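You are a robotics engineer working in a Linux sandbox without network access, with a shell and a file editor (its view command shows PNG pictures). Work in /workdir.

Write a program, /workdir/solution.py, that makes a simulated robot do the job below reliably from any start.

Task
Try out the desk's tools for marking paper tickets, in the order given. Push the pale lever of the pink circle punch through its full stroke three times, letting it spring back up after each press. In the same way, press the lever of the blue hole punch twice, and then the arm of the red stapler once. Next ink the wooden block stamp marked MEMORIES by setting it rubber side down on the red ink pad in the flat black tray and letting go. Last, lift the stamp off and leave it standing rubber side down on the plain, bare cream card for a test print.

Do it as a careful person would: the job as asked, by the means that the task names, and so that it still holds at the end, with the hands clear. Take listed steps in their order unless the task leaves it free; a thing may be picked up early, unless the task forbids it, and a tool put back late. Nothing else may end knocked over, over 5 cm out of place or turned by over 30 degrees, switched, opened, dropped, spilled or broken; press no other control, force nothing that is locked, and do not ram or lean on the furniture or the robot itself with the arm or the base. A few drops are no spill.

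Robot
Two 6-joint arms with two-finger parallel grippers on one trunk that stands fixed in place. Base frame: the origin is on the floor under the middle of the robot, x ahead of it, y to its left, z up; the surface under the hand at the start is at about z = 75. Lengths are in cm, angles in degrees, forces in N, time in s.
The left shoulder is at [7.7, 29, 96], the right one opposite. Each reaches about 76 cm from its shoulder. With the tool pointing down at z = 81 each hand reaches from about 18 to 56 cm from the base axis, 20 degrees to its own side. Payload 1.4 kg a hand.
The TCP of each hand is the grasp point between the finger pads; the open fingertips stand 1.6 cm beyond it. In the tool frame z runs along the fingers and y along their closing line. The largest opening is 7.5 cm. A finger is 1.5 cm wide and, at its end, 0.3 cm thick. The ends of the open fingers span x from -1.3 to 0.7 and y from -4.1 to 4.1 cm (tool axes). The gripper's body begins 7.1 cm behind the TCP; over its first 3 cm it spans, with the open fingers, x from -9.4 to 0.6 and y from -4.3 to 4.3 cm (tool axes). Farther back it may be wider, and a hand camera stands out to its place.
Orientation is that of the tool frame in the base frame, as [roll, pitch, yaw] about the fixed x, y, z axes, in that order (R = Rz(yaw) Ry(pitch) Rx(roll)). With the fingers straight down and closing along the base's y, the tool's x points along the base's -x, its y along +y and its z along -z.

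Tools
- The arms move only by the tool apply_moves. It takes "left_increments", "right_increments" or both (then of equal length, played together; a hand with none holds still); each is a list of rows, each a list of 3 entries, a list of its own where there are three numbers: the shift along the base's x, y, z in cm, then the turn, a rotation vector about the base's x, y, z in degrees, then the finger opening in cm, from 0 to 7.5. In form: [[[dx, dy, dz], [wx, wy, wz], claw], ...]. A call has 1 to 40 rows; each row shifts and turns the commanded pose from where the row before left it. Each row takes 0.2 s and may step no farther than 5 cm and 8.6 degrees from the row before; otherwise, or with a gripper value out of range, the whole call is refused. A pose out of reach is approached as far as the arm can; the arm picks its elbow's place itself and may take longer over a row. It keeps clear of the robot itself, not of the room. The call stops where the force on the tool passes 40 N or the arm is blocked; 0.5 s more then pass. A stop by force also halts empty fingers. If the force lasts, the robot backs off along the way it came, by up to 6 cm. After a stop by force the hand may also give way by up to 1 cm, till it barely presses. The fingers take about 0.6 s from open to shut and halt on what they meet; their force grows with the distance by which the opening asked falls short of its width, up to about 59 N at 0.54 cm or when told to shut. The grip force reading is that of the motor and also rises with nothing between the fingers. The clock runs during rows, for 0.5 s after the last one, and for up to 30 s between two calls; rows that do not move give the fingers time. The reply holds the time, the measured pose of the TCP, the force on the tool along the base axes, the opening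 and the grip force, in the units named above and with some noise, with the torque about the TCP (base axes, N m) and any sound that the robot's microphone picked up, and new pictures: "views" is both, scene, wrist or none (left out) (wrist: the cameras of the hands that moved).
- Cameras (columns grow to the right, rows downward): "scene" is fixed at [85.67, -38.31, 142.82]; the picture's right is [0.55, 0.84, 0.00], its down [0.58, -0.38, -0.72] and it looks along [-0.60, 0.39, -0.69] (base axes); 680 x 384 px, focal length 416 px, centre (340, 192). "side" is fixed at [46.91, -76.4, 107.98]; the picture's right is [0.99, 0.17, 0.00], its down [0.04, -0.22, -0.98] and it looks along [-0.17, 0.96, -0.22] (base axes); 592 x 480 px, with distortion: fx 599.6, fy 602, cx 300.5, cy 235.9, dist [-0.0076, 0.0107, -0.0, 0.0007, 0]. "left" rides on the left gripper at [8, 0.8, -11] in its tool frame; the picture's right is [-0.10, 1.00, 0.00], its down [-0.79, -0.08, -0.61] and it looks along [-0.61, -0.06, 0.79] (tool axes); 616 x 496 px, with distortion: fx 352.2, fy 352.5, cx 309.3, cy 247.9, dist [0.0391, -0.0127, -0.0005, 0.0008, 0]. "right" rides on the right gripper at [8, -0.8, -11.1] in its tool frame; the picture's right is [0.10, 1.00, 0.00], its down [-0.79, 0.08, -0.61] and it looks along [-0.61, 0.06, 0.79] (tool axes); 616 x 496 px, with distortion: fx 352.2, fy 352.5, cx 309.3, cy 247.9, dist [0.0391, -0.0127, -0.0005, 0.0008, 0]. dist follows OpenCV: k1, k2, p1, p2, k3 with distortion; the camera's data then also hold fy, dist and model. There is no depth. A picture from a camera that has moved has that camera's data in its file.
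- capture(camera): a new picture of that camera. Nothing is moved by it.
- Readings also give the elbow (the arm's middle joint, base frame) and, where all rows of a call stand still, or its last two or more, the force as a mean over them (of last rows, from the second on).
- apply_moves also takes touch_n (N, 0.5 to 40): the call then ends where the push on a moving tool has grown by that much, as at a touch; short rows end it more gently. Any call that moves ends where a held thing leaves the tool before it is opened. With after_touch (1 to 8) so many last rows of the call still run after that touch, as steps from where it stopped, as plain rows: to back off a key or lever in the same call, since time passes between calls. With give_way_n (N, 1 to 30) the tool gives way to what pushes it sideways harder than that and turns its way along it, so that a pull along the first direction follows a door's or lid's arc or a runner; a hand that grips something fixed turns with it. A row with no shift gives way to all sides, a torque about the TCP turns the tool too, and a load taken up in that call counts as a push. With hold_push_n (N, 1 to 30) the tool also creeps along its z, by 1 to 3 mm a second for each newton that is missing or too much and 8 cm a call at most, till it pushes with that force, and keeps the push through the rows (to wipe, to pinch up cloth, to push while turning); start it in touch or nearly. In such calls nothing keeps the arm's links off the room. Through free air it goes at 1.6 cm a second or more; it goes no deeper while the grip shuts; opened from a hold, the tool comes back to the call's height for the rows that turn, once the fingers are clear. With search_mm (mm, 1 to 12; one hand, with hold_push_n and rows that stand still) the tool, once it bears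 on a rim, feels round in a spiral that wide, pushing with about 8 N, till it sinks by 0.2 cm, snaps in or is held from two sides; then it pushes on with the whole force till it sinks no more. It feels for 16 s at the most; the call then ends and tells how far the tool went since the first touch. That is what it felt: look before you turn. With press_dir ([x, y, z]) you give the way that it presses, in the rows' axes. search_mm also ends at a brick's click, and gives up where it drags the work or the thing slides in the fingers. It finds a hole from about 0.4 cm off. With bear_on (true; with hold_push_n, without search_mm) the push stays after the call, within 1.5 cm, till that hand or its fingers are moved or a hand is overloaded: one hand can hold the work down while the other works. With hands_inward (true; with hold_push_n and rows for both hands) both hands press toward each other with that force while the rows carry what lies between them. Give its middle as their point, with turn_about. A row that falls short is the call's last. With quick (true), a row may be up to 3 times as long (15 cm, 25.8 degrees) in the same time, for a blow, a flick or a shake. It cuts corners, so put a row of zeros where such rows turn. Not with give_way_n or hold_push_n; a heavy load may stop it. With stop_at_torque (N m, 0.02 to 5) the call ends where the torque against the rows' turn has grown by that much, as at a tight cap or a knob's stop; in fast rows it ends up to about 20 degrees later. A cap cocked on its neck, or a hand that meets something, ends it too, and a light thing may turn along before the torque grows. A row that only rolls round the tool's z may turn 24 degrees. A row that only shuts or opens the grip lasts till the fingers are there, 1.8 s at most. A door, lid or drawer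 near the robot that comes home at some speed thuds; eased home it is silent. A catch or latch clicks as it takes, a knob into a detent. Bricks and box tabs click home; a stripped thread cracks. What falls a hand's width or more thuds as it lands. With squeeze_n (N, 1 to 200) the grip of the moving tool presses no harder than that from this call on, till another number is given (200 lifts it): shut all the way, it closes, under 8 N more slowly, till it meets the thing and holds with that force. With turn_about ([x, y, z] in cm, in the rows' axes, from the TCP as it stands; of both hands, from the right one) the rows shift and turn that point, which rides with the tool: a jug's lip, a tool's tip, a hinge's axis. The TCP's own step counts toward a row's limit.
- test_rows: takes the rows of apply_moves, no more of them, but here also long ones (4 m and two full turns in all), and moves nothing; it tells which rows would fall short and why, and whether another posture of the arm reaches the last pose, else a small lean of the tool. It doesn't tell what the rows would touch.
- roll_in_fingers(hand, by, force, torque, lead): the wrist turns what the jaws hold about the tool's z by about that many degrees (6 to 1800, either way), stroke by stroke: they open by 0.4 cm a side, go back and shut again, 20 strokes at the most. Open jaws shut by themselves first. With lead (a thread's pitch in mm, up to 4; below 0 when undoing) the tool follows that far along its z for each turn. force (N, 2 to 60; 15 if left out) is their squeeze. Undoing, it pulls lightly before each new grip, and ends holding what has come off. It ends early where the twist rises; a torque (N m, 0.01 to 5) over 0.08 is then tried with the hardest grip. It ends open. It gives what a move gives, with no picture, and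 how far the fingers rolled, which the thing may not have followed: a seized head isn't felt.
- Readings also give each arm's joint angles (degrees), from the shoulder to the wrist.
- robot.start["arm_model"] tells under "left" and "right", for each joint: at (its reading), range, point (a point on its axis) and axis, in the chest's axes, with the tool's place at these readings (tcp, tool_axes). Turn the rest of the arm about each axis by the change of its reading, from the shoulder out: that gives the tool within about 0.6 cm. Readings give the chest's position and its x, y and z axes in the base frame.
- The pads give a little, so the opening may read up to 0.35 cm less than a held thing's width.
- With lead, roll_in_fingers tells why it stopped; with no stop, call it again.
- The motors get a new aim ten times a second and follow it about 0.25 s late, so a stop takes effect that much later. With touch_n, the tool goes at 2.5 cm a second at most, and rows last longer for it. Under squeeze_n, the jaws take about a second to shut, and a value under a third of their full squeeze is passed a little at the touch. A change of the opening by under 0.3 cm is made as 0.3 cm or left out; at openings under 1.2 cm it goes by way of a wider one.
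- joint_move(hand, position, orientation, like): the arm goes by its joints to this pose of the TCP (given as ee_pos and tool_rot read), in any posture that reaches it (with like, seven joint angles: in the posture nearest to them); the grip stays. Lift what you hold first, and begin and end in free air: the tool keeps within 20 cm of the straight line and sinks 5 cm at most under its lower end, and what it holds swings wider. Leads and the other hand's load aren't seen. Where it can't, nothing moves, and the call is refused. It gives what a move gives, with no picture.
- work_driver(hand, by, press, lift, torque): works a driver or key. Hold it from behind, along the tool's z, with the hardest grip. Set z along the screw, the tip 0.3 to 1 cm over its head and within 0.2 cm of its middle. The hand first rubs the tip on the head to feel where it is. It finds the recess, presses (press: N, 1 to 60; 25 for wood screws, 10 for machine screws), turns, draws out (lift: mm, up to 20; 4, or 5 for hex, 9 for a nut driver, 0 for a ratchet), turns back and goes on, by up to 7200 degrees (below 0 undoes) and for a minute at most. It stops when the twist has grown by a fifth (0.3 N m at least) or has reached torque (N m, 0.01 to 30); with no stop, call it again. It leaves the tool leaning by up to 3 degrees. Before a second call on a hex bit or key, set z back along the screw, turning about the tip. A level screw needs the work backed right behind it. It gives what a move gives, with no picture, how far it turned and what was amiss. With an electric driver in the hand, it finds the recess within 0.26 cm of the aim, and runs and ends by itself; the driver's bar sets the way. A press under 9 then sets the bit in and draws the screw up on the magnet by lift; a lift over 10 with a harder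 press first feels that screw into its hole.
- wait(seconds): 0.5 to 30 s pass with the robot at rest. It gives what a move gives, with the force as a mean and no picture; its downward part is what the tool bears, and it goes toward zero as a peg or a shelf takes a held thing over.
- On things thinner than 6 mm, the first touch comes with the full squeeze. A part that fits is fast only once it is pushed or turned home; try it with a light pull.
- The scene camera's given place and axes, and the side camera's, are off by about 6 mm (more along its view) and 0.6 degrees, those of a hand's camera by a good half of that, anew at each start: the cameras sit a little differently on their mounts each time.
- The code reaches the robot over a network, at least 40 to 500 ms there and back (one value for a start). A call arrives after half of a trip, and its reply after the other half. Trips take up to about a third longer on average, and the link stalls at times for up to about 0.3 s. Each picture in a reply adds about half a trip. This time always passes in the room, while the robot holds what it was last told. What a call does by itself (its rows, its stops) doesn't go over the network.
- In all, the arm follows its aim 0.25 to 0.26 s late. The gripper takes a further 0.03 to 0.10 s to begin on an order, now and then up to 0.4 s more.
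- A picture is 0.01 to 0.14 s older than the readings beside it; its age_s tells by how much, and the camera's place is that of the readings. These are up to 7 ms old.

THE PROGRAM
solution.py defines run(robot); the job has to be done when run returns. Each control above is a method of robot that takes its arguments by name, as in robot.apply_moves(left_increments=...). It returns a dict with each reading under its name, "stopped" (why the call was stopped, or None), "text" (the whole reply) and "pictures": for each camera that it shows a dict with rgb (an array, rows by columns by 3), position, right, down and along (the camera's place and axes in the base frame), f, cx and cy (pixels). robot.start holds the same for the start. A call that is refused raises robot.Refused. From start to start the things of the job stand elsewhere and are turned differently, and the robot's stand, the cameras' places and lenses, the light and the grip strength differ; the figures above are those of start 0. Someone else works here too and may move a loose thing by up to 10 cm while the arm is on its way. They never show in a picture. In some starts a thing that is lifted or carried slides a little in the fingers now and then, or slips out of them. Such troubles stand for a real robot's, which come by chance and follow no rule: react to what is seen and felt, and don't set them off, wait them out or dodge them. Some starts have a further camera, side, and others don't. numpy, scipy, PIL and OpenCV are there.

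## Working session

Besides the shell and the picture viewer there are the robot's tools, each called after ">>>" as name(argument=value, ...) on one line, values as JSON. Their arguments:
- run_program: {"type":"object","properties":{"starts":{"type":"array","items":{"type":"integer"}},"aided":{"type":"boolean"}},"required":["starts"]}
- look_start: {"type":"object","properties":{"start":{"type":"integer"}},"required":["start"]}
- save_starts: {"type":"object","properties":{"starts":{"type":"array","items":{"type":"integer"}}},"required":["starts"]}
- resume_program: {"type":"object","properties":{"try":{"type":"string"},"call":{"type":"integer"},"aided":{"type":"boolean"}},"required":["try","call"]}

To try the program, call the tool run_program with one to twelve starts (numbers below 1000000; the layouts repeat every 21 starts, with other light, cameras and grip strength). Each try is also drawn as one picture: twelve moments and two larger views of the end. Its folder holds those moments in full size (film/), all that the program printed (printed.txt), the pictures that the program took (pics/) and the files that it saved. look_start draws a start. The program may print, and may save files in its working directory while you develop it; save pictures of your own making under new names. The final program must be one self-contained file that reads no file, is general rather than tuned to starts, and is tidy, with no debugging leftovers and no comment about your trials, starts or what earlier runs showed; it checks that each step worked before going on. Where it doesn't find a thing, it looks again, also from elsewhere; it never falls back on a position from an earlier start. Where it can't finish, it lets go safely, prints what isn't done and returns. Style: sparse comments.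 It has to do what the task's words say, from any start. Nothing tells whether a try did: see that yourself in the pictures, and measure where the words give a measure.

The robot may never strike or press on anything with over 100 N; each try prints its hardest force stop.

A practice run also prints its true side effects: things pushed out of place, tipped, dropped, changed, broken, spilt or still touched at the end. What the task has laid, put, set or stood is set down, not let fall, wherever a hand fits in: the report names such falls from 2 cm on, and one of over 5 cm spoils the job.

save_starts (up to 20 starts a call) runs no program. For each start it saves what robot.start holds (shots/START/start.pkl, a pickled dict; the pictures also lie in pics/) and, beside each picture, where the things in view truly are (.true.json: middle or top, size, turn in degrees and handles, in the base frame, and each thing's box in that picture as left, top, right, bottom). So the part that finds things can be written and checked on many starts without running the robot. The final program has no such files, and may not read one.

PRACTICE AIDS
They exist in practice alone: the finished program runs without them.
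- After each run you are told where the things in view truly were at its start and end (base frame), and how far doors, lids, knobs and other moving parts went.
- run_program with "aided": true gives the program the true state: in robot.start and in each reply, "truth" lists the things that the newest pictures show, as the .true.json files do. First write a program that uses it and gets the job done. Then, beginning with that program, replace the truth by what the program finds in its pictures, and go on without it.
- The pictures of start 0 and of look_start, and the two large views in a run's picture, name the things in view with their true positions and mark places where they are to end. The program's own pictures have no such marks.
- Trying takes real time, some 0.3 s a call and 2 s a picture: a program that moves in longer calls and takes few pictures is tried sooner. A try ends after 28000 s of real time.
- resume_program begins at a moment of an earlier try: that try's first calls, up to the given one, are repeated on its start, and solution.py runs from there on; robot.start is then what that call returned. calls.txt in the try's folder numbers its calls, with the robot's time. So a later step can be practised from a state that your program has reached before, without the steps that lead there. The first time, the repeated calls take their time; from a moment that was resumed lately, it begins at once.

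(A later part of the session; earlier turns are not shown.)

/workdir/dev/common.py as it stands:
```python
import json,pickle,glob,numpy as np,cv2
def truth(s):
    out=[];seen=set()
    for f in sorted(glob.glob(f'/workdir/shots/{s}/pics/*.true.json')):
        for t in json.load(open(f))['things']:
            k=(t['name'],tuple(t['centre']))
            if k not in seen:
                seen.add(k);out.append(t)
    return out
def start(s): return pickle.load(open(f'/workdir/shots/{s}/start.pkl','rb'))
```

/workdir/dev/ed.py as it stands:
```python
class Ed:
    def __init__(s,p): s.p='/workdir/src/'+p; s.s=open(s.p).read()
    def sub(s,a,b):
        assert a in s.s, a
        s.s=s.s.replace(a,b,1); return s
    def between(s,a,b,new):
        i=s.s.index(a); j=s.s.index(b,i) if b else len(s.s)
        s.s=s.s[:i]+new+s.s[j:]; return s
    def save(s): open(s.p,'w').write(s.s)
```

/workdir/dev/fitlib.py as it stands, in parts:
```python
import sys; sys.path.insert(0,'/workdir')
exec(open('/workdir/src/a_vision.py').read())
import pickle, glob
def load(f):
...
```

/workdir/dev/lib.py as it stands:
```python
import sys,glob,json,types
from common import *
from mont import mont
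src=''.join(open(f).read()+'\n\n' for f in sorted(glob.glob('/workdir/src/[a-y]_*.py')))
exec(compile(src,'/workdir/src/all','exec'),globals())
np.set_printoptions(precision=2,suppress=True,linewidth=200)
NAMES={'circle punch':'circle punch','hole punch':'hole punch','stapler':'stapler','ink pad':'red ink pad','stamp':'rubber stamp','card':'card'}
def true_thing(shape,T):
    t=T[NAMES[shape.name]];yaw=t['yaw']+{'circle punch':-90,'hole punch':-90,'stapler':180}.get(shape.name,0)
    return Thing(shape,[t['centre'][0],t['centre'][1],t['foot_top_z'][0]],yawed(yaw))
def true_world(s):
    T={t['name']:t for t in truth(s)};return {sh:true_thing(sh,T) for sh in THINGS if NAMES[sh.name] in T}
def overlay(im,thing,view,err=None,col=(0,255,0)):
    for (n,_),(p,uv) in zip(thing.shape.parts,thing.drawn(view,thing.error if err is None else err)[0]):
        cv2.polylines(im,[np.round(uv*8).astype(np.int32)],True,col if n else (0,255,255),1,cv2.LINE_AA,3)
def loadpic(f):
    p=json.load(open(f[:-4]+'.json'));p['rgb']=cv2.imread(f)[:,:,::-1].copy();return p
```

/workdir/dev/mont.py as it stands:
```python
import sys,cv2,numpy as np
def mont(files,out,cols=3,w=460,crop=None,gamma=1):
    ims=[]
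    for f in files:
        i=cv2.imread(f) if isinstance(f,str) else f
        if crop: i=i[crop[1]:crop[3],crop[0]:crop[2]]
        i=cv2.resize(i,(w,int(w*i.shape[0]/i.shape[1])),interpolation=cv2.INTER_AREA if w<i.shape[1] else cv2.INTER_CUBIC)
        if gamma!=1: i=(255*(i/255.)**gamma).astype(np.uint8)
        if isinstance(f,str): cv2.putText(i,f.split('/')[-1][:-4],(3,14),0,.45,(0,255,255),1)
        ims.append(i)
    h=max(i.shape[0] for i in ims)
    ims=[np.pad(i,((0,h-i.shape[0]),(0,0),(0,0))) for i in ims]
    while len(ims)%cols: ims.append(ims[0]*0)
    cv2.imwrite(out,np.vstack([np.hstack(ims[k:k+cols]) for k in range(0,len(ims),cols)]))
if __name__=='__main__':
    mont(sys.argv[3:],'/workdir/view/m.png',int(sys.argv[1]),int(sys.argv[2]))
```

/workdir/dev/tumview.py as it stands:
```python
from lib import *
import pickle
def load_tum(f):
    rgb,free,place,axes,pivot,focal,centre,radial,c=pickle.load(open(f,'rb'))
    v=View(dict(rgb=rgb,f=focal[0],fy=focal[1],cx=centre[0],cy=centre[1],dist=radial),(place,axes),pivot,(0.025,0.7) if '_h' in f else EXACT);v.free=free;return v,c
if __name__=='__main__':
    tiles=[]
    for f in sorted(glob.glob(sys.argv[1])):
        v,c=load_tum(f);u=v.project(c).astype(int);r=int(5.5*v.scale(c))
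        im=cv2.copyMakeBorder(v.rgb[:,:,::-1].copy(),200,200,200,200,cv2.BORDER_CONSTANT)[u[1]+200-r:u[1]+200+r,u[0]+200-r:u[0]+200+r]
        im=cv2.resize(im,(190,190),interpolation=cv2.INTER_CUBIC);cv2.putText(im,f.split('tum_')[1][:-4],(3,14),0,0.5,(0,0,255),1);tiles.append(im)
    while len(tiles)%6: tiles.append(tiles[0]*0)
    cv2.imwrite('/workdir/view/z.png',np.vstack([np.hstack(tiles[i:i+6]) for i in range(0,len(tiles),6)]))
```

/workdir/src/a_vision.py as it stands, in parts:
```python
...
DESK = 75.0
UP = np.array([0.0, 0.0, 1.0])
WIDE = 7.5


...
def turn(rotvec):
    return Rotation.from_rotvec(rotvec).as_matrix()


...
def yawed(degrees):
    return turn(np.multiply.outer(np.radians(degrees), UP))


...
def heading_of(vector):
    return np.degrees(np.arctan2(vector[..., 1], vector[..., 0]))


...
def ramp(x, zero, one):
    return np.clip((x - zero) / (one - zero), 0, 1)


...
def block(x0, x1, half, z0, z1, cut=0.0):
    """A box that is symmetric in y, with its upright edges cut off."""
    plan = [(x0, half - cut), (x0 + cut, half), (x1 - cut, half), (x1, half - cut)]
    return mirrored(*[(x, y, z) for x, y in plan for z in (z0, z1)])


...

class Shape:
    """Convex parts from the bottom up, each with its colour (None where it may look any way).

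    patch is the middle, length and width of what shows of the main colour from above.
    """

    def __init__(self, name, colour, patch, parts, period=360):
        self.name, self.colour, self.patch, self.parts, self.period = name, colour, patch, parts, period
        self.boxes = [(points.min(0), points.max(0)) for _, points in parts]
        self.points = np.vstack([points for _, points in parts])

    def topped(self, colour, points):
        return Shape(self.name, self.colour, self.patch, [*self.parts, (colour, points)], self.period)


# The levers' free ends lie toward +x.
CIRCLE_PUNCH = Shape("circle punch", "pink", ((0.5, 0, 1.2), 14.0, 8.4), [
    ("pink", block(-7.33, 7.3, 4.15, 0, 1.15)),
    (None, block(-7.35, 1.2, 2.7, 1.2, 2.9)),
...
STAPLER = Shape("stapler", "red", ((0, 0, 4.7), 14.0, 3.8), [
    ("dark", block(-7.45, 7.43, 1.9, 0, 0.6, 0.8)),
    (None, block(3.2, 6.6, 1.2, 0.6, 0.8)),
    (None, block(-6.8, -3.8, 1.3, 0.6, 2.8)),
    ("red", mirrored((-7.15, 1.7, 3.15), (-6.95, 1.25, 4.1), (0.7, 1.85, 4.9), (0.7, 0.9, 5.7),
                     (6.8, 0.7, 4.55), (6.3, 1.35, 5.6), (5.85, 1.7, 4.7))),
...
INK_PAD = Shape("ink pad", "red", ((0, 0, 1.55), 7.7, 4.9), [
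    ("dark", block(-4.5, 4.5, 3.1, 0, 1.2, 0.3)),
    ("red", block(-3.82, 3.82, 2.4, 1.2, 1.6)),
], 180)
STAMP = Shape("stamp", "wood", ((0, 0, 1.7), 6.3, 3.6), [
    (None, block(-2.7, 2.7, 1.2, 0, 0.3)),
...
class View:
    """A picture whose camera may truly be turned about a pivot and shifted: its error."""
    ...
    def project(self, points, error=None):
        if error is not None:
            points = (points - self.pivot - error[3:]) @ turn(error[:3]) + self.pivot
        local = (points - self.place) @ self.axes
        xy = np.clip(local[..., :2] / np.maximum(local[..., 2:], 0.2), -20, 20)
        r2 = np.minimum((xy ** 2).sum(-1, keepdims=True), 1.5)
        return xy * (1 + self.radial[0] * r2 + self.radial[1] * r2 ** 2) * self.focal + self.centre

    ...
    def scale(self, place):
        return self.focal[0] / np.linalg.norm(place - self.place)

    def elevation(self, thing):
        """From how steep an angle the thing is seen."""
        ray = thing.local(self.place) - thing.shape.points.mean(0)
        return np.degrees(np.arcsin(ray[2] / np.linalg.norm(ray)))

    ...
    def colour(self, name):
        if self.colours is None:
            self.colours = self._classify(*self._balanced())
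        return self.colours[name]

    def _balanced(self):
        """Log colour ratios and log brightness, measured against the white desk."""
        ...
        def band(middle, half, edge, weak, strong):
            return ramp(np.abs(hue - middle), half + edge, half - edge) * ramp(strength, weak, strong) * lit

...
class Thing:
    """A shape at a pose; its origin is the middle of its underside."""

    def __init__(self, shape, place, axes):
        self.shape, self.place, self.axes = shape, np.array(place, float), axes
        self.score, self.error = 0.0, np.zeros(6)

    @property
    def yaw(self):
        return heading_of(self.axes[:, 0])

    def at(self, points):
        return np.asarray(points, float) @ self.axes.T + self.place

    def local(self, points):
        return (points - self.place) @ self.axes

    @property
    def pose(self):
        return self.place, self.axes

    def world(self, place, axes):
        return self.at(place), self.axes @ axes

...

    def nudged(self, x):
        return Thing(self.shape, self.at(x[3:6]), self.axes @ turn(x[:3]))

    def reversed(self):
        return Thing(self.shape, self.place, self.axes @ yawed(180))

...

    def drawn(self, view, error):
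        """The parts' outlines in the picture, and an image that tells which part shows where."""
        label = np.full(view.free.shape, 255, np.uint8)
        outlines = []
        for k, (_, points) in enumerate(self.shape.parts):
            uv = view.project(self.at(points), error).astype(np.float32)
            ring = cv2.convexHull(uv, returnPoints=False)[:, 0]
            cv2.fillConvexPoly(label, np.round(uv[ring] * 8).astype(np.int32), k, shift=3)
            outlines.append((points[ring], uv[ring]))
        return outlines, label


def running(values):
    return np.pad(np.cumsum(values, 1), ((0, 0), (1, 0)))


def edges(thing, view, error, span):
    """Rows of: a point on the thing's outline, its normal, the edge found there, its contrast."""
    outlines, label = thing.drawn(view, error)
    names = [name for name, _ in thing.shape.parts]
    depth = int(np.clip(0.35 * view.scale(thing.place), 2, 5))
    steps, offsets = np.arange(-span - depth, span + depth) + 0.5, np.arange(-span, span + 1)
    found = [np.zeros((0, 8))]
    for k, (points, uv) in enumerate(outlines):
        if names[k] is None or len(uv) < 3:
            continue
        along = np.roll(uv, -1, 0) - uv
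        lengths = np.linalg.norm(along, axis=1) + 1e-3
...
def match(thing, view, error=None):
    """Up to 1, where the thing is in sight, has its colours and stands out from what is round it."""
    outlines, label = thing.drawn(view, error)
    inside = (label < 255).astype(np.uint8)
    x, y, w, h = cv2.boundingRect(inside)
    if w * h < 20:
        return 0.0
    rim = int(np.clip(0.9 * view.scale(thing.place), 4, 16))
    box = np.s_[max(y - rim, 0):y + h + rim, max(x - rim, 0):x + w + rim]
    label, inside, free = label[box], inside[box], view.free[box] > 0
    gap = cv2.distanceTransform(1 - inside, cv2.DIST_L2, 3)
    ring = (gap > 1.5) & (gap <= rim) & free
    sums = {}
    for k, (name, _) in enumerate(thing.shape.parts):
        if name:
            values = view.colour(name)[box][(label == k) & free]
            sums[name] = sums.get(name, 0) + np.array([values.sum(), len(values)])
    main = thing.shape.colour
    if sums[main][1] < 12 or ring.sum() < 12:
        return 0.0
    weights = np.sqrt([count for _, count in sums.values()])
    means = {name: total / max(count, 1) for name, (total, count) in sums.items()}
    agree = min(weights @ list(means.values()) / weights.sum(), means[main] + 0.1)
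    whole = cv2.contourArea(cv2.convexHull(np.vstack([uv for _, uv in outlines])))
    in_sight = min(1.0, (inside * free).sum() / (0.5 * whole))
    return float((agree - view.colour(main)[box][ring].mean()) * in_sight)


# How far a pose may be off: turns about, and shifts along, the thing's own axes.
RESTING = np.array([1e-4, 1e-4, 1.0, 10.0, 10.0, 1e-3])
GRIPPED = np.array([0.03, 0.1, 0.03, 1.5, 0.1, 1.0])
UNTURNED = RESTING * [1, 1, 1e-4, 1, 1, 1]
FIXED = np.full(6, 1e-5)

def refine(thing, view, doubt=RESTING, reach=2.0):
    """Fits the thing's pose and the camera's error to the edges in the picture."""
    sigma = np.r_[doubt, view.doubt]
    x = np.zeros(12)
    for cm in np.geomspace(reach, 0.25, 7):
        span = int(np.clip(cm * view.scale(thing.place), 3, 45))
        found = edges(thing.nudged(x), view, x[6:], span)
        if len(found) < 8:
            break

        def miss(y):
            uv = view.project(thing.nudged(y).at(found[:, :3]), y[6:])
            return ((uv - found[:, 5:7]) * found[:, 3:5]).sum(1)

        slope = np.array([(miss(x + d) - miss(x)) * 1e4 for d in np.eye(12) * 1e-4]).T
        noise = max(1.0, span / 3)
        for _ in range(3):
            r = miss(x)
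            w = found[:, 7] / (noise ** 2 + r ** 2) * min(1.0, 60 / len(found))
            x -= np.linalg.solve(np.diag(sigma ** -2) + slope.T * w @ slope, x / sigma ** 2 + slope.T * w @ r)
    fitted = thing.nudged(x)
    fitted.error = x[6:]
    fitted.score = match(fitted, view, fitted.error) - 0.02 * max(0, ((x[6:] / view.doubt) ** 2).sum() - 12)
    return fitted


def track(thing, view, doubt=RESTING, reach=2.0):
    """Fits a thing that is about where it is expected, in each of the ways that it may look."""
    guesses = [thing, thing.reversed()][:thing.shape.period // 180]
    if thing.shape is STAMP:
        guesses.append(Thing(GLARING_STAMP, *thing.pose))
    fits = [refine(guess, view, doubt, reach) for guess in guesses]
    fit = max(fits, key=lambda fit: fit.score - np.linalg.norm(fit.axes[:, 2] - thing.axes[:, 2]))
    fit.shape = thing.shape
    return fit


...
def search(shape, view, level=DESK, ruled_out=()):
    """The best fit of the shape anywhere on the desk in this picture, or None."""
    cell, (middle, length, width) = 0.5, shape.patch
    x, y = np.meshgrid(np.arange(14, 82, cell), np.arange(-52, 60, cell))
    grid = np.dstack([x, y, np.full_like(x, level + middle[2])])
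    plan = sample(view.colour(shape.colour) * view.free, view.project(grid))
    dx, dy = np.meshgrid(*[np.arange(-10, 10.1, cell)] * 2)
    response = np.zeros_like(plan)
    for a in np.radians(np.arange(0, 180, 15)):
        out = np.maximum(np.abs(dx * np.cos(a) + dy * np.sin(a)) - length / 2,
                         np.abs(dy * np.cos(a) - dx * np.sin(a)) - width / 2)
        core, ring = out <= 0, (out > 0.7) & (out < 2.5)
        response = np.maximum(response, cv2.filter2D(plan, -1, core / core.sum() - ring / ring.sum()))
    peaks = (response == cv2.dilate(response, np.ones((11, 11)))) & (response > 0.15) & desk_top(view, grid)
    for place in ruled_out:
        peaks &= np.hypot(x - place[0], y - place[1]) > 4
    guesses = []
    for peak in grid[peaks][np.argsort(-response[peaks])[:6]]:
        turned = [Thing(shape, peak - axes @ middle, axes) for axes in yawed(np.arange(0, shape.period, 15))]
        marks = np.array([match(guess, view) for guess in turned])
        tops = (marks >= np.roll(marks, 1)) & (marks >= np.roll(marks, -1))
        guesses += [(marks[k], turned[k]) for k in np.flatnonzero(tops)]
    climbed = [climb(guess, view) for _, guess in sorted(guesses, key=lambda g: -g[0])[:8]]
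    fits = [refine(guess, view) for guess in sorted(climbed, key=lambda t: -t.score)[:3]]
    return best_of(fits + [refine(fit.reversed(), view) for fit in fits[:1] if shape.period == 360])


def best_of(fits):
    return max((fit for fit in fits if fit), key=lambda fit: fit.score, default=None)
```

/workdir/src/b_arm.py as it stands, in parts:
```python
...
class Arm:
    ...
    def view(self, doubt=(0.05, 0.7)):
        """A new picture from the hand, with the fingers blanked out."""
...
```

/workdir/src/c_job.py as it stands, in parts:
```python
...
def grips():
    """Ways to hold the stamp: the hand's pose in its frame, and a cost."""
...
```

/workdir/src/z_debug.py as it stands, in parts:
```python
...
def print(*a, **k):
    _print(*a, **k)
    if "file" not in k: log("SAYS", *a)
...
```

View /workdir/view/z.png

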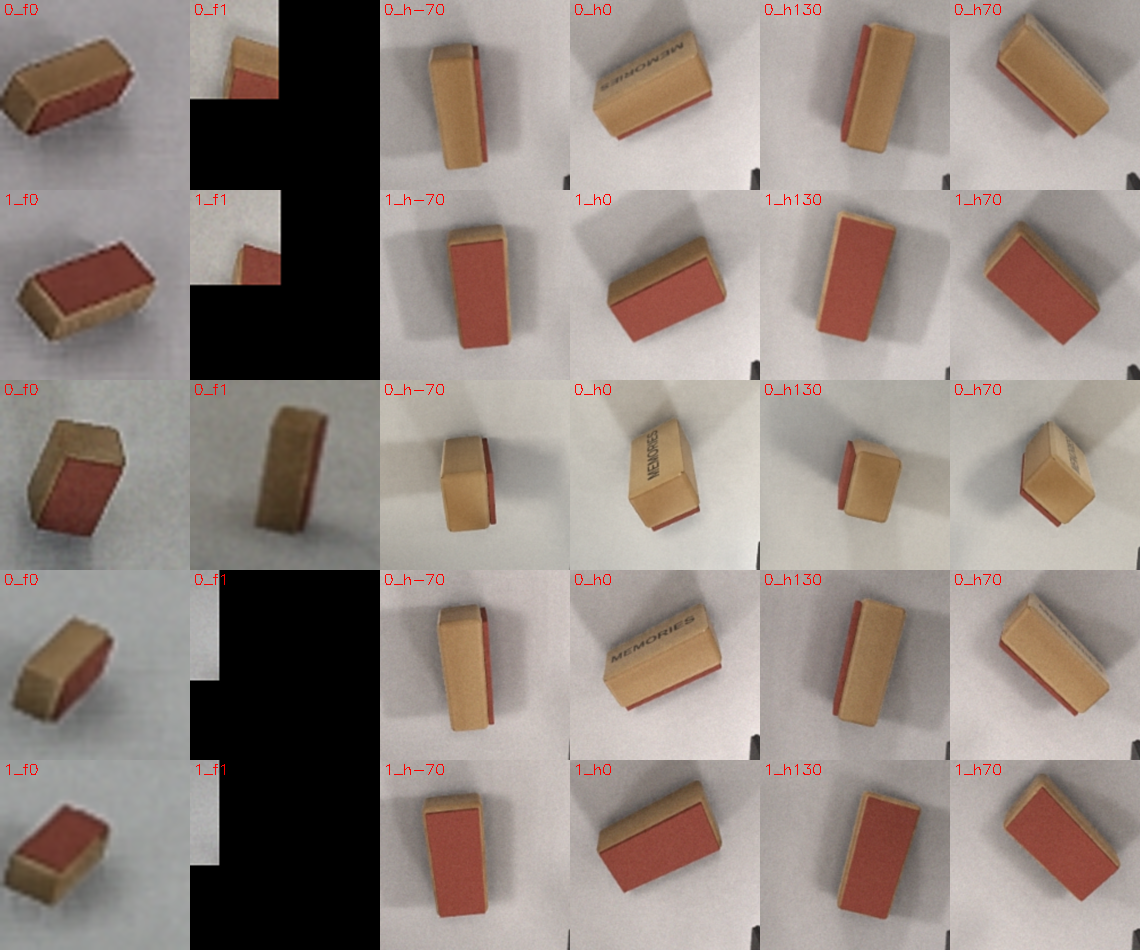

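```bash
cd /workdir; cp -r src dev/src_bak_018; cd dev; python3 - <<'E'
from ed import Ed
e=Ed('a_vision.py')
e.sub('''WIDE = 7.5
''','''LEVEL = np.eye(3)
WIDE = 7.5
''')
e.between('class Shape:','# The levers','''class Shape:
    """Convex parts from the bottom up, each with its colour (None where it may look any way).

    patch is the middle, length and width of what shows of the main colour from above, and lie
    the turn (in degrees) that lays the shape down as it is looked for.
    """

    def __init__(self, name, colour, patch, parts, period=360, lie=(0, 0, 0)):
        self.name, self.colour, self.patch, self.parts, self.period = name, colour, patch, parts, period
        self.lie = turn(np.radians(lie))
        self.boxes = [(points.min(0), points.max(0)) for _, points in parts]
        self.points = np.vstack([points for _, points in parts])

    def topped(self, colour, points):
        return Shape(self.name, self.colour, self.patch, [*self.parts, (colour, points)], self.period)


''')
e.between('STAMP = Shape(','CARD = ','''RUBBER = block(-2.8, 2.8, 1.3, 0, 0.3)
WOOD = np.vstack([block(-3.0, 3.0, 1.5, 0.55, 2.3, 0.2), block(-2.8, 2.8, 1.3, 0.35, 2.5)])
STAMP = Shape("stamp", "wood", ((0, 0, 1.7), 6.3, 3.6), [(None, RUBBER), ("wood", WOOD)], 180)
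GLARING_STAMP = Shape("stamp", "tan", None, [(None, RUBBER), ("tan", WOOD), ("faded", block(-2.9, 2.9, 1.6, 2.4, 2.4))])
FALLEN_STAMPS = [
    Shape("stamp", "wood", ((0, 0.5, 1.4), 6.3, 2.8), [("red", RUBBER), ("wood", WOOD)], lie=(90, 0, 0)),
    Shape("stamp", "wood", ((-1.5, 0, 1.4), 4.0, 3.2), [("red", RUBBER), ("wood", WOOD)], lie=(0, 90, 0)),
    Shape("stamp", "red", ((0, 0, 0), 5.6, 2.6), [("red", RUBBER), ("wood", WOOD)], 180, lie=(180, 0, 0)),
]
''')
e.sub('''    def nudged(self, x):
        return Thing(self.shape, self.at(x[3:6]), self.axes @ turn(x[:3]))
''','''    def nudged(self, x, frame=LEVEL):
        return Thing(self.shape, self.place + frame @ x[3:6], turn(frame @ x[:3]) @ self.axes)
''')
e.between('    def drawn(','def running','''    def parts(self, view):
        """The parts from the farthest to the nearest."""
        return self.shape.parts[::-1] if self.local(view.place)[2] < 0 else self.shape.parts

    def drawn(self, view, error):
        """The parts' outlines in the picture, and an image that tells which part shows where."""
        label = np.full(view.free.shape, 255, np.uint8)
        outlines = []
        for k, (_, points) in enumerate(self.parts(view)):
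            uv = view.project(self.at(points), error).astype(np.float32)
            ring = cv2.convexHull(uv, returnPoints=False)[:, 0]
            cv2.fillConvexPoly(label, np.round(uv[ring] * 8).astype(np.int32), k, shift=3)
            outlines.append((points[ring], uv[ring]))
        return outlines, label


''')
e.sub("names = [name for name, _ in thing.shape.parts]","names = [name for name, _ in thing.parts(view)]")
e.sub("for k, (name, _) in enumerate(thing.shape.parts):","for k, (name, _) in enumerate(thing.parts(view)):")
e.between('# How far a pose may be off','UNTURNED','''# How far a pose may be off: turns about, and shifts along, the base's axes or those of the hand that grips.
RESTING = np.array([1e-4, 1e-4, 1.0, 10.0, 10.0, 1e-3])
GRIPPED = np.array([0.03, 0.1, 0.03, 1.2, 0.1, 1.2])
''')
e.sub("def refine(thing, view, doubt=RESTING, reach=2.0):","def refine(thing, view, doubt=RESTING, frame=LEVEL, reach=2.0):")
e.sub("edges(thing.nudged(x), view","edges(thing.nudged(x, frame), view")
e.sub("thing.nudged(y).at","thing.nudged(y, frame).at")
e.sub("fitted = thing.nudged(x)","fitted = thing.nudged(x, frame)")
e.between('def track(','    fit = max(fits','''def track(thing, view, doubt=RESTING, frame=LEVEL, reach=2.0):
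    """Fits a thing that is about where it is expected, in each of the ways that it may look."""
    guesses = [thing, thing.reversed()][:thing.shape.period // 180]
    if thing.shape is STAMP:
        others = [GLARING_STAMP] if thing.upright else FALLEN_STAMPS[1:]
        guesses += [Thing(shape, *thing.pose) for shape in others]
    fits = [refine(guess, view, doubt, frame, reach) for guess in guesses]
''')
e.sub('''    def at(self, points):''','''    @property
    def upright(self):
        return self.axes[2, 2] > 0.8

    @property
    def level(self):
        return self.at(self.shape.points)[:, 2].min()

    def at(self, points):''')
e.sub("    grid = np.dstack([x, y, np.full_like(x, level + middle[2])])","    grid = np.dstack([x, y, np.full_like(x, level + ((middle - shape.points) @ shape.lie[2]).max())])")
e.sub("        turned = [Thing(shape, peak - axes @ middle, axes) for axes in yawed(np.arange(0, shape.period, 15))]","        ways = yawed(np.arange(0, shape.period, 15)) @ shape.lie\n        turned = [Thing(shape, peak - axes @ middle, axes) for axes in ways]")
e.save()
E
cat > t_lies.py <<'E'
from lib import *
from tumview import load_tum
import pickle,time
def load_fit(f):
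    png,free,focal,centre,radial,keep=pickle.load(open(f,'rb'));rgb=cv2.imdecode(png,1)
    place,axes,pivot,doubt,name,p,a,err,guess,tag=keep[-1]
    v=View(dict(rgb=rgb,f=focal[0],fy=focal[1],cx=centre[0],cy=centre[1],dist=radial),(place,axes),pivot);v.doubt=doubt
    v.free=np.unpackbits(free)[:rgb.shape[0]*rgb.shape[1]].reshape(rgb.shape[:2]);return v,name,tag,p,a
def one(f):
    if 'tum_' in f: v,c=load_tum(f);lev=DESK
    else:
        v,name,tag,p,a=load_fit(f);c=p+1.25*UP;lev=p[2]
        if name!='stamp' or tag!='sight': return ''
    fits=[search(s,v,lev) for s in [STAMP]+FALLEN_STAMPS]
    txt=' '.join('%.2f%s'%(x.score,'!' if np.linalg.norm((x.at([0,0,1.25])-c)[:2])>3.5 else ' ') if x else '  -  ' for x in fits)
    b=best_of(fits)
    return '%-28s z%.1f el%2.0f %s rubber %.0f\n'%(f[8:-4],lev,v.elevation(Thing(STAMP,c-1.25*UP,LEVEL)),txt,heading_of(-b.axes[:,2]) if b else 0)
if __name__=='__main__':
    from multiprocessing import Pool
    t=time.time();print(''.join(Pool(2).map(one,sorted(f for g in sys.argv[1:] for f in glob.glob(g)),1)),time.time()-t)
E
OMP_NUM_THREADS=1 python3 t_lies.py '../runs/0[12]*/tum_*'
```

```text
019_start0/tum_0_f0          z75.0 el36 0.66  0.59  0.46  0.34! rubber 152
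019_start0/tum_0_f1          z75.0 el16 0.66  0.58  0.37! 0.29! rubber -100
019_start0/tum_0_h-70        z75.0 el70 0.72  0.77  0.62  0.50! rubber 15
019_start0/tum_0_h0          z75.0 el60 0.88  0.79  0.40  0.47! rubber 72
019_start0/tum_0_h130        z75.0 el80 0.72  0.78  0.61    -   rubber 16
019_start0/tum_0_h70         z75.0 el69 0.72  0.75  0.47  0.29! rubber 16
020_start0/tum_0_f0          z75.0 el35 0.67  0.60  0.53  0.34! rubber 60
020_start0/tum_0_f1          z75.0 el15 0.86! 0.61! 0.44! 0.29! rubber 138
020_start0/tum_0_h-70        z75.0 el70 0.71  0.75  0.63  0.44! rubber 25
020_start0/tum_0_h0          z75.0 el61 0.83  0.78  0.42! 0.33! rubber -1
020_start0/tum_0_h130        z75.0 el80 0.72  0.78  0.60    -   rubber 25
020_start0/tum_0_h70         z75.0 el70 0.69  0.76  0.44  0.42! rubber 26
020_start42/tum_0_f0         z75.0 el48 0.62  0.60  0.40  0.37! rubber 139
020_start42/tum_0_f1         z75.0 el41 0.41! 0.22! 0.20! 0.39! rubber -84
020_start42/tum_0_h-70       z75.0 el70 0.69  0.74  0.62  0.45! rubber 22
020_start42/tum_0_h0         z75.0 el61 0.87  0.78  0.43! 0.33! rubber -8
020_start42/tum_0_h130       z75.0 el80 0.73  0.77  0.64    -   rubber 22
020_start42/tum_0_h70        z75.0 el70 0.69  0.75  0.38  0.43! rubber 22
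020_start42/tum_1_f0         z75.0 el48 0.40! 0.42! 0.30! 0.37! rubber -166
020_start42/tum_1_f1         z75.0 el42 0.45! 0.23! 0.19! 0.32! rubber -180
020_start42/tum_1_h-70       z75.0 el69 0.12! 0.30! 0.40! 0.57  rubber -67
020_start42/tum_1_h0         z75.0 el61 0.33  0.66! 0.43! 0.69  rubber 13
020_start42/tum_1_h130       z75.0 el80   -     -   0.03! 0.51  rubber 134
020_start42/tum_1_h70        z75.0 el70 0.21  0.27  0.19  0.63  rubber 132
020_start63/tum_0_f0         z75.0 el48 0.42  0.36  0.59  0.39! rubber 21
020_start63/tum_0_f1         z75.0 el22 0.55  0.54! 0.64  0.34! rubber -154
020_start63/tum_0_h-70       z75.0 el70 0.62  0.56  0.74  0.45! rubber 21
020_start63/tum_0_h0         z75.0 el61 0.71  0.63! 0.81  0.34! rubber 22
020_start63/tum_0_h130       z75.0 el80 0.50  0.45  0.78    -   rubber 22
020_start63/tum_0_h70        z75.0 el69 0.68  0.48  0.74  0.34! rubber 22
020_start84/tum_0_f0         z75.0 el34 0.66  0.57  0.44  0.43! rubber 160
020_start84/tum_0_f1         z75.0 el30 0.54! 0.37! 0.12! 0.34! rubber -75
020_start84/tum_0_h-70       z75.0 el70 0.71  0.76  0.62  0.43! rubber 21
020_start84/tum_0_h0         z75.0 el61 0.88  0.78  0.41! 0.34! rubber 14
020_start84/tum_0_h130       z75.0 el80 0.73  0.77  0.64    -   rubber 21
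020_start84/tum_0_h70        z75.0 el70 0.70  0.74  0.43  0.42! rubber 21
020_start84/tum_1_f0         z75.0 el34 0.53! 0.45! 0.40! 0.42! rubber -130
020_start84/tum_1_f1         z75.0 el30 0.55! 0.33! 0.15! 0.34! rubber -79
020_start84/tum_1_h-70       z75.0 el70   -   0.17  0.43! 0.59  rubber -58
020_start84/tum_1_h0         z75.0 el61 0.31  0.54! 0.40! 0.66  rubber -14
020_start84/tum_1_h130       z75.0 el80   -     -   0.02! 0.57  rubber 143
020_start84/tum_1_h70        z75.0 el70 0.19  0.26  0.15  0.63  rubber -64
 22.06315016746521
```

```bash
cd /workdir/dev; cat > t_rub.py <<'E'
from t_lies import *
for f in sorted(glob.glob('../runs/020_start[48]*/tum_1_[hf][07]*'))+glob.glob('../runs/020_start63/tum_0_f0*'):
    v,c=load_tum(f);ch,li=v._balanced();u=v.project(c+1.25*UP).astype(int);r=int(2*v.scale(c))
    box=np.s_[u[1]-r:u[1]+r,u[0]-r:u[0]+r];a=ch[box].reshape(-1,2);l=li[box].ravel();hue=np.degrees(np.arctan2(a[:,1],a[:,0]));st=np.hypot(*a.T)
    m=(st>0.35)&(hue>-32);w=(st>0.25)&(hue<-40)
    print(f[8:],'hue',np.percentile(hue[m],[5,50,95]),'str',np.percentile(st[m],[5,50,95]),'wood',np.percentile(hue[w],[5,50,95]) if w.sum()>5 else '')
for k in range(0,40,5):
    s=start(k);W=true_world(k);v=View(s['pictures']['scene']);ch,li=v._balanced();out=[]
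    for sh,z in((INK_PAD,1.6),(STAPLER,5.3)):
        u=v.project(W[sh].at([0,0,z])).astype(int);a=ch[u[1]-2:u[1]+3,u[0]-2:u[0]+3].reshape(-1,2).mean(0);out+=[np.degrees(np.arctan2(a[1],a[0])),np.hypot(*a)]
    print(k,np.array(out))
E
python3 t_rub.py
```

```text
020_start42/tum_1_f0.pkl hue [-22.61 -14.64 -12.27] str [0.49 0.65 0.67] wood [-52.41 -47.73 -41.41]
020_start42/tum_1_h0.pkl hue [-17.52 -13.73 -11.97] str [0.58 0.62 0.63] wood [-58.22 -55.18 -44.16]
020_start42/tum_1_h70.pkl hue [-17.67 -14.32 -12.12] str [0.58 0.64 0.66] wood [-54.42 -50.94 -42.94]
020_start84/tum_1_f0.pkl hue [-29.62 -15.71 -11.08] str [0.44 0.62 0.67] wood [-51.77 -47.8  -41.91]
020_start84/tum_1_h0.pkl hue [-16.49 -13.85 -11.28] str [0.58 0.62 0.65] wood 
020_start84/tum_1_h70.pkl hue [-18.13 -14.29 -12.24] str [0.55 0.64 0.66] wood 
020_start63/tum_0_f0.pkl hue [-27.1 -15.9 -12.8] str [0.5  0.63 0.66] wood [-58.11 -54.28 -45.61]
0 [ 1.79  0.89 -0.61  0.85]
5 [ 1.54  0.13 -1.65  0.26]
10 [2.26 1.19 0.68 0.75]
15 [ 0.76  1.32 -1.46  0.87]
20 [ 0.17  1.13 -0.75  0.86]
25 [ 0.61  1.22 -0.29  0.85]
30 [ 1.86  1.07 -1.54  0.89]
35 [ 3.69  0.91 -0.6   0.66]
```

```bash
cd /workdir/dev; python3 - <<'E'
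from ed import Ed
e=Ed('a_vision.py')
e.s=e.s.replace('[("red", RUBBER), ("wood", WOOD)]','[("brick", RUBBER), ("wood", WOOD)]')
e.sub('Shape("stamp", "red", ((0, 0, 0)','Shape("stamp", "brick", ((0, 0, 0)')
e.sub('''            "pink":''','''            "brick": band(-20, 12, 3, 0.25, 0.45) * ramp(strength, 0.95, 0.75),
            "pink":''')
e.save()
E
python3 - <<'E'
s=open('t_lies.py').read()
s=s.replace("    b=best_of(fits)","""    ev=[evidence(x,v) if x and np.linalg.norm((x.at([0,0,1.25])-c)[:2])<3.5 else (0,0) for x in fits]
    txt+=' | '+' '.join('%5.1f/%4.1f'%tuple(x) for x in ev)
    b=best_of(fits)""")
s=s.replace("def one(f):","""def evidence(fit,view):
    t=Thing(FALLEN_STAMPS[0],*fit.pose);label=t.drawn(view,fit.error)[1]
    d={name:(view.colour(name)[(label==k)&(view.free>0)]-0.4).sum()/view.scale(fit.place)**2 for k,(name,_) in enumerate(t.parts(view))}
    return d['wood'],d['brick']
def one(f):""")
open('t_lies.py','w').write(s)
E
OMP_NUM_THREADS=1 python3 t_lies.py '../runs/020_start[468]*/tum_*_[h]*' '../runs/020_start[468]*/tum_*_f0*' | cut -c10-
```

```text
42/tum_0_f0         z75.0 el48 0.62  0.79  0.49  0.27  |   5.8/-0.4   8.7/ 2.4   5.7/ 0.1  -2.7/-1.2 rubber 24
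42/tum_0_h-70       z75.0 el70 0.69  0.86  0.70    -   |   8.9/ 0.0  10.0/ 0.5   6.6/ 0.5   0.0/ 0.0 rubber 22
42/tum_0_h0         z75.0 el61 0.87  0.87  0.47    -   |  14.0/-0.0  14.0/ 0.3   4.8/ 0.1   0.0/ 0.0 rubber 22
42/tum_0_h130       z75.0 el80 0.73  0.91  0.77    -   |   9.1/ 0.0  10.4/ 1.3   5.1/ 0.7   0.0/ 0.0 rubber 22
42/tum_0_h70        z75.0 el70 0.69  0.85  0.38    -   |   9.2/ 0.0  11.3/ 0.5   5.7/-1.5   0.0/ 0.0 rubber 21
42/tum_1_f0         z75.0 el48 0.40! 0.39  0.26! 0.80  |   0.0/ 0.0  -1.0/ 0.3   0.0/ 0.0   4.9/ 6.5 rubber 115
42/tum_1_h-70       z75.0 el69 0.12! 0.21  0.40! 0.91  |   0.0/ 0.0  -5.6/ 1.1   0.0/ 0.0   1.8/ 9.3 rubber 126
42/tum_1_h0         z75.0 el61 0.33  0.44  0.29  0.94  |  -1.8/-0.1  -1.4/ 0.9  -2.9/ 0.6   4.3/ 8.4 rubber 41
42/tum_1_h130       z75.0 el80   -     -   0.03! 0.87  |   0.0/ 0.0   0.0/ 0.0   0.0/ 0.0   0.9/10.4 rubber 142
42/tum_1_h70        z75.0 el70 0.21  0.31  0.21  0.93  |  -5.1/ 0.0  -4.2/ 1.1  -4.0/ 0.4   2.6/ 9.4 rubber -154
63/tum_0_f0         z75.0 el48 0.42  0.62  0.81  0.46  |   1.1/-0.3   2.9/ 3.8   6.2/ 5.9  -1.7/ 4.5 rubber 22
63/tum_0_h-70       z75.0 el70 0.62  0.66  0.87    -   |  10.1/ 0.0   7.0/ 0.3   7.8/ 0.4   0.0/ 0.0 rubber 21
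63/tum_0_h0         z75.0 el61 0.71  0.39  0.89    -   |  11.3/-0.0   6.9/-1.0  11.5/ 0.1   0.0/ 0.0 rubber 22
63/tum_0_h130       z75.0 el80 0.50  0.45  0.91    -   |   6.5/ 0.0   4.7/-1.1   6.5/ 0.9   0.0/ 0.0 rubber 22
63/tum_0_h70        z75.0 el69 0.68  0.47  0.83    -   |   8.2/ 0.0   6.3/-0.0   8.8/ 0.2   0.0/ 0.0 rubber 22
84/tum_0_f0         z75.0 el34 0.66  0.71  0.47! 0.30  |   5.6/-0.4   7.6/ 0.4   0.0/ 0.0   0.1/-2.5 rubber 25
84/tum_0_h-70       z75.0 el70 0.71  0.88  0.74    -   |   8.9/ 0.0  10.1/ 0.6   6.5/ 0.4   0.0/ 0.0 rubber 21
84/tum_0_h0         z75.0 el61 0.88  0.88  0.45    -   |  14.3/-0.1  14.1/ 0.3   4.7/ 0.1   0.0/ 0.0 rubber 21
84/tum_0_h130       z75.0 el80 0.73  0.90  0.75    -   |   9.0/ 0.0  10.2/ 1.0   5.1/ 0.5   0.0/ 0.0 rubber 22
84/tum_0_h70        z75.0 el70 0.70  0.85  0.49    -   |   9.3/ 0.0  11.2/ 0.5   5.9/ 0.2   0.0/ 0.0 rubber 21
84/tum_1_f0         z75.0 el34 0.53! 0.34! 0.30! 0.74  |   0.0/ 0.0   0.0/ 0.0   0.0/ 0.0   4.2/ 3.8 rubber 108
84/tum_1_h-70       z75.0 el70   -   0.22  0.43! 0.93  |   0.0/ 0.0  -5.5/ 1.1   0.0/ 0.0   2.0/ 9.2 rubber -67
84/tum_1_h0         z75.0 el61 0.31  0.42  0.28  0.94  |  -2.5/-0.0  -1.9/ 1.0  -3.1/ 0.6   4.2/ 8.9 rubber -4
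84/tum_1_h130       z75.0 el80   -     -   0.02! 0.88  |   0.0/ 0.0   0.0/ 0.0   0.0/ 0.0   1.1/10.2 rubber 158
84/tum_1_h70        z75.0 el70 0.19  0.28  0.22  0.93  |  -6.1/ 0.0  -5.0/ 1.2  -3.7/ 0.6   2.3/ 9.9 rubber -68
548034668
```

```bash
cd /workdir/dev; OMP_NUM_THREADS=1 python3 t_lies.py '../runs/017_*/fit*.pkl' '../runs/016_*/fit*.pkl' '../runs/018_*/fit*.pkl' > /tmp/l.txt; python3 - <<'E'
import re
rows=[]
for l in open('/tmp/l.txt'):
    m=re.match(r'(\S+)\s+z(\S+) el\s*(\d+) (.{23})',l)
    if not m: continue
    v=[float(x.strip('!')) if x!='-' and '!' not in x else 0 for x in m[4].split()]
    rows.append((v[0]-max(v[1:]),l.rstrip()[4:112]))
rows.sort();print(len(rows));print('\n'.join(r[1] for r in rows[:26]));print([round(r[0],2) for r in rows[26::6]])
E
```

```text
108
start47/fit24            z75.0 el27 0.16! 0.24! 0.35  0.10! |   0.0/ 0.0   0.0/ 0.0   2.0/ 0.0   0.0/ 0.0 ru
start39/fit14            z75.0 el24 0.23! 0.04! 0.14! 0.07! |   0.0/ 0.0   0.0/ 0.0   0.0/ 0.0   0.0/ 0.0 ru
start33/fit16            z75.0 el27 0.84  0.76    -     -   |  14.6/-0.8  14.6/-0.0   0.0/ 0.0   0.0/ 0.0 ru
start20/fit02            z75.0 el33 0.85  0.69  0.29! 0.25! |  11.9/ 0.6  12.2/-0.2   0.0/ 0.0   0.0/ 0.0 ru
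start33/fit11            z76.6 el21 0.93  0.77  0.11!   -   |  12.5/-0.9  12.6/ 0.0   0.0/ 0.0   0.0/ 0.0 ru
start39/fit08            z76.6 el35 0.49  0.25  0.32    -   |   1.7/-0.2  -0.2/-0.6  -1.2/-0.1   0.0/ 0.0 ru
start3/fit01             z75.0 el51 0.90  0.50  0.72    -   |  12.7/-0.2   7.8/-1.2   9.9/-0.3   0.0/ 0.0 ru
start33/fit10            z76.6 el52 0.98  0.78  0.33    -   |  16.6/-0.1  15.6/-0.7   4.3/-0.4   0.0/ 0.0 ru
start505/fit11           z75.0 el61 0.89  0.69  0.35    -   |  13.1/-0.1  11.5/-0.8   4.2/-0.5   0.0/ 0.0 ru
start20/fit01            z75.0 el52 0.98  0.77  0.31  0.21! |  16.6/-0.4  15.7/-0.7   4.0/-0.4   0.0/ 0.0 ru
start20/fit07            z76.6 el38 0.98  0.77  0.10! -0.05! |  16.4/-0.6  15.7/-0.3   0.0/ 0.0   0.0/ 0.0 r
start3/fit02             z75.0 el33 0.61  0.35  0.40  0.07! |   4.6/ 0.3   1.8/-1.1   0.2/ 0.0   0.0/ 0.0 ru
start33/fit01            z75.0 el57 0.97  0.76  0.32    -   |  15.2/-0.3  13.9/-0.7   4.1/-0.4   0.0/ 0.0 ru
start21/fit01            z75.0 el50 0.95  0.55  0.73    -   |  13.4/-0.2  10.8/-1.0  10.2/-0.3   0.0/ 0.0 ru
start505/fit16           z76.6 el64 0.97  0.75  0.36    -   |  15.4/ 0.0  13.1/-0.8   5.0/-0.5   0.0/ 0.0 ru
start20/fit08            z76.6 el51 0.94  0.51  0.71    -   |  13.2/-0.0   8.7/-1.1   9.8/-0.3   0.0/ 0.0 ru
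start303/fit17           z76.6 el51 0.94  0.57  0.71  0.20! |  13.3/-0.0   9.8/-0.7   9.8/-0.3   0.0/ 0.0 ru
start101/fit17           z76.6 el50 0.97  0.51  0.73    -   |  13.9/-0.0   9.2/-1.1  10.3/-0.3   0.0/ 0.0 ru
start15/fit08            z76.6 el51 0.97  0.58  0.73    -   |  14.0/ 0.0  10.5/-0.7  10.4/-0.3   0.0/ 0.0 ru
start202/fit21           z76.6 el50 0.96  0.51  0.72    -   |  13.5/ 0.0   8.9/-1.1  10.0/-0.3   0.0/ 0.0 ru
start21/fit02            z75.0 el43 0.97  0.41  0.73    -   |  13.1/-0.0   8.7/-0.9  10.7/-0.2   0.0/ 0.0 ru
start23/fit08            z76.6 el51 0.97  0.52  0.73    -   |  14.1/-0.0   9.3/-1.1  10.5/-0.3   0.0/ 0.0 ru
start9/fit08             z76.6 el50 0.94  0.57  0.70  0.12! |  13.1/-0.0   9.9/-0.7   9.6/-0.3   0.0/ 0.0 ru
start3/fit03             z75.0 el34 0.66  0.32  0.42  0.07! |   5.6/ 0.2   4.7/-1.2   0.6/ 0.0   0.0/ 0.0 ru
start17/fit08            z76.6 el49 0.98  0.51  0.73  0.02! |  13.9/ 0.1   9.0/-1.2  10.2/-0.3   0.0/ 0.0 ru
start6/fit08             z76.6 el51 0.98  0.57  0.73    -   |  13.9/ 0.0  10.0/-0.6  10.3/-0.3   0.0/ 0.0 ru
[0.25, 0.29, 0.29, 0.3, 0.3, 0.31, 0.33, 0.34, 0.35, 0.37, 0.39, 0.41, 0.44, 0.6]
```

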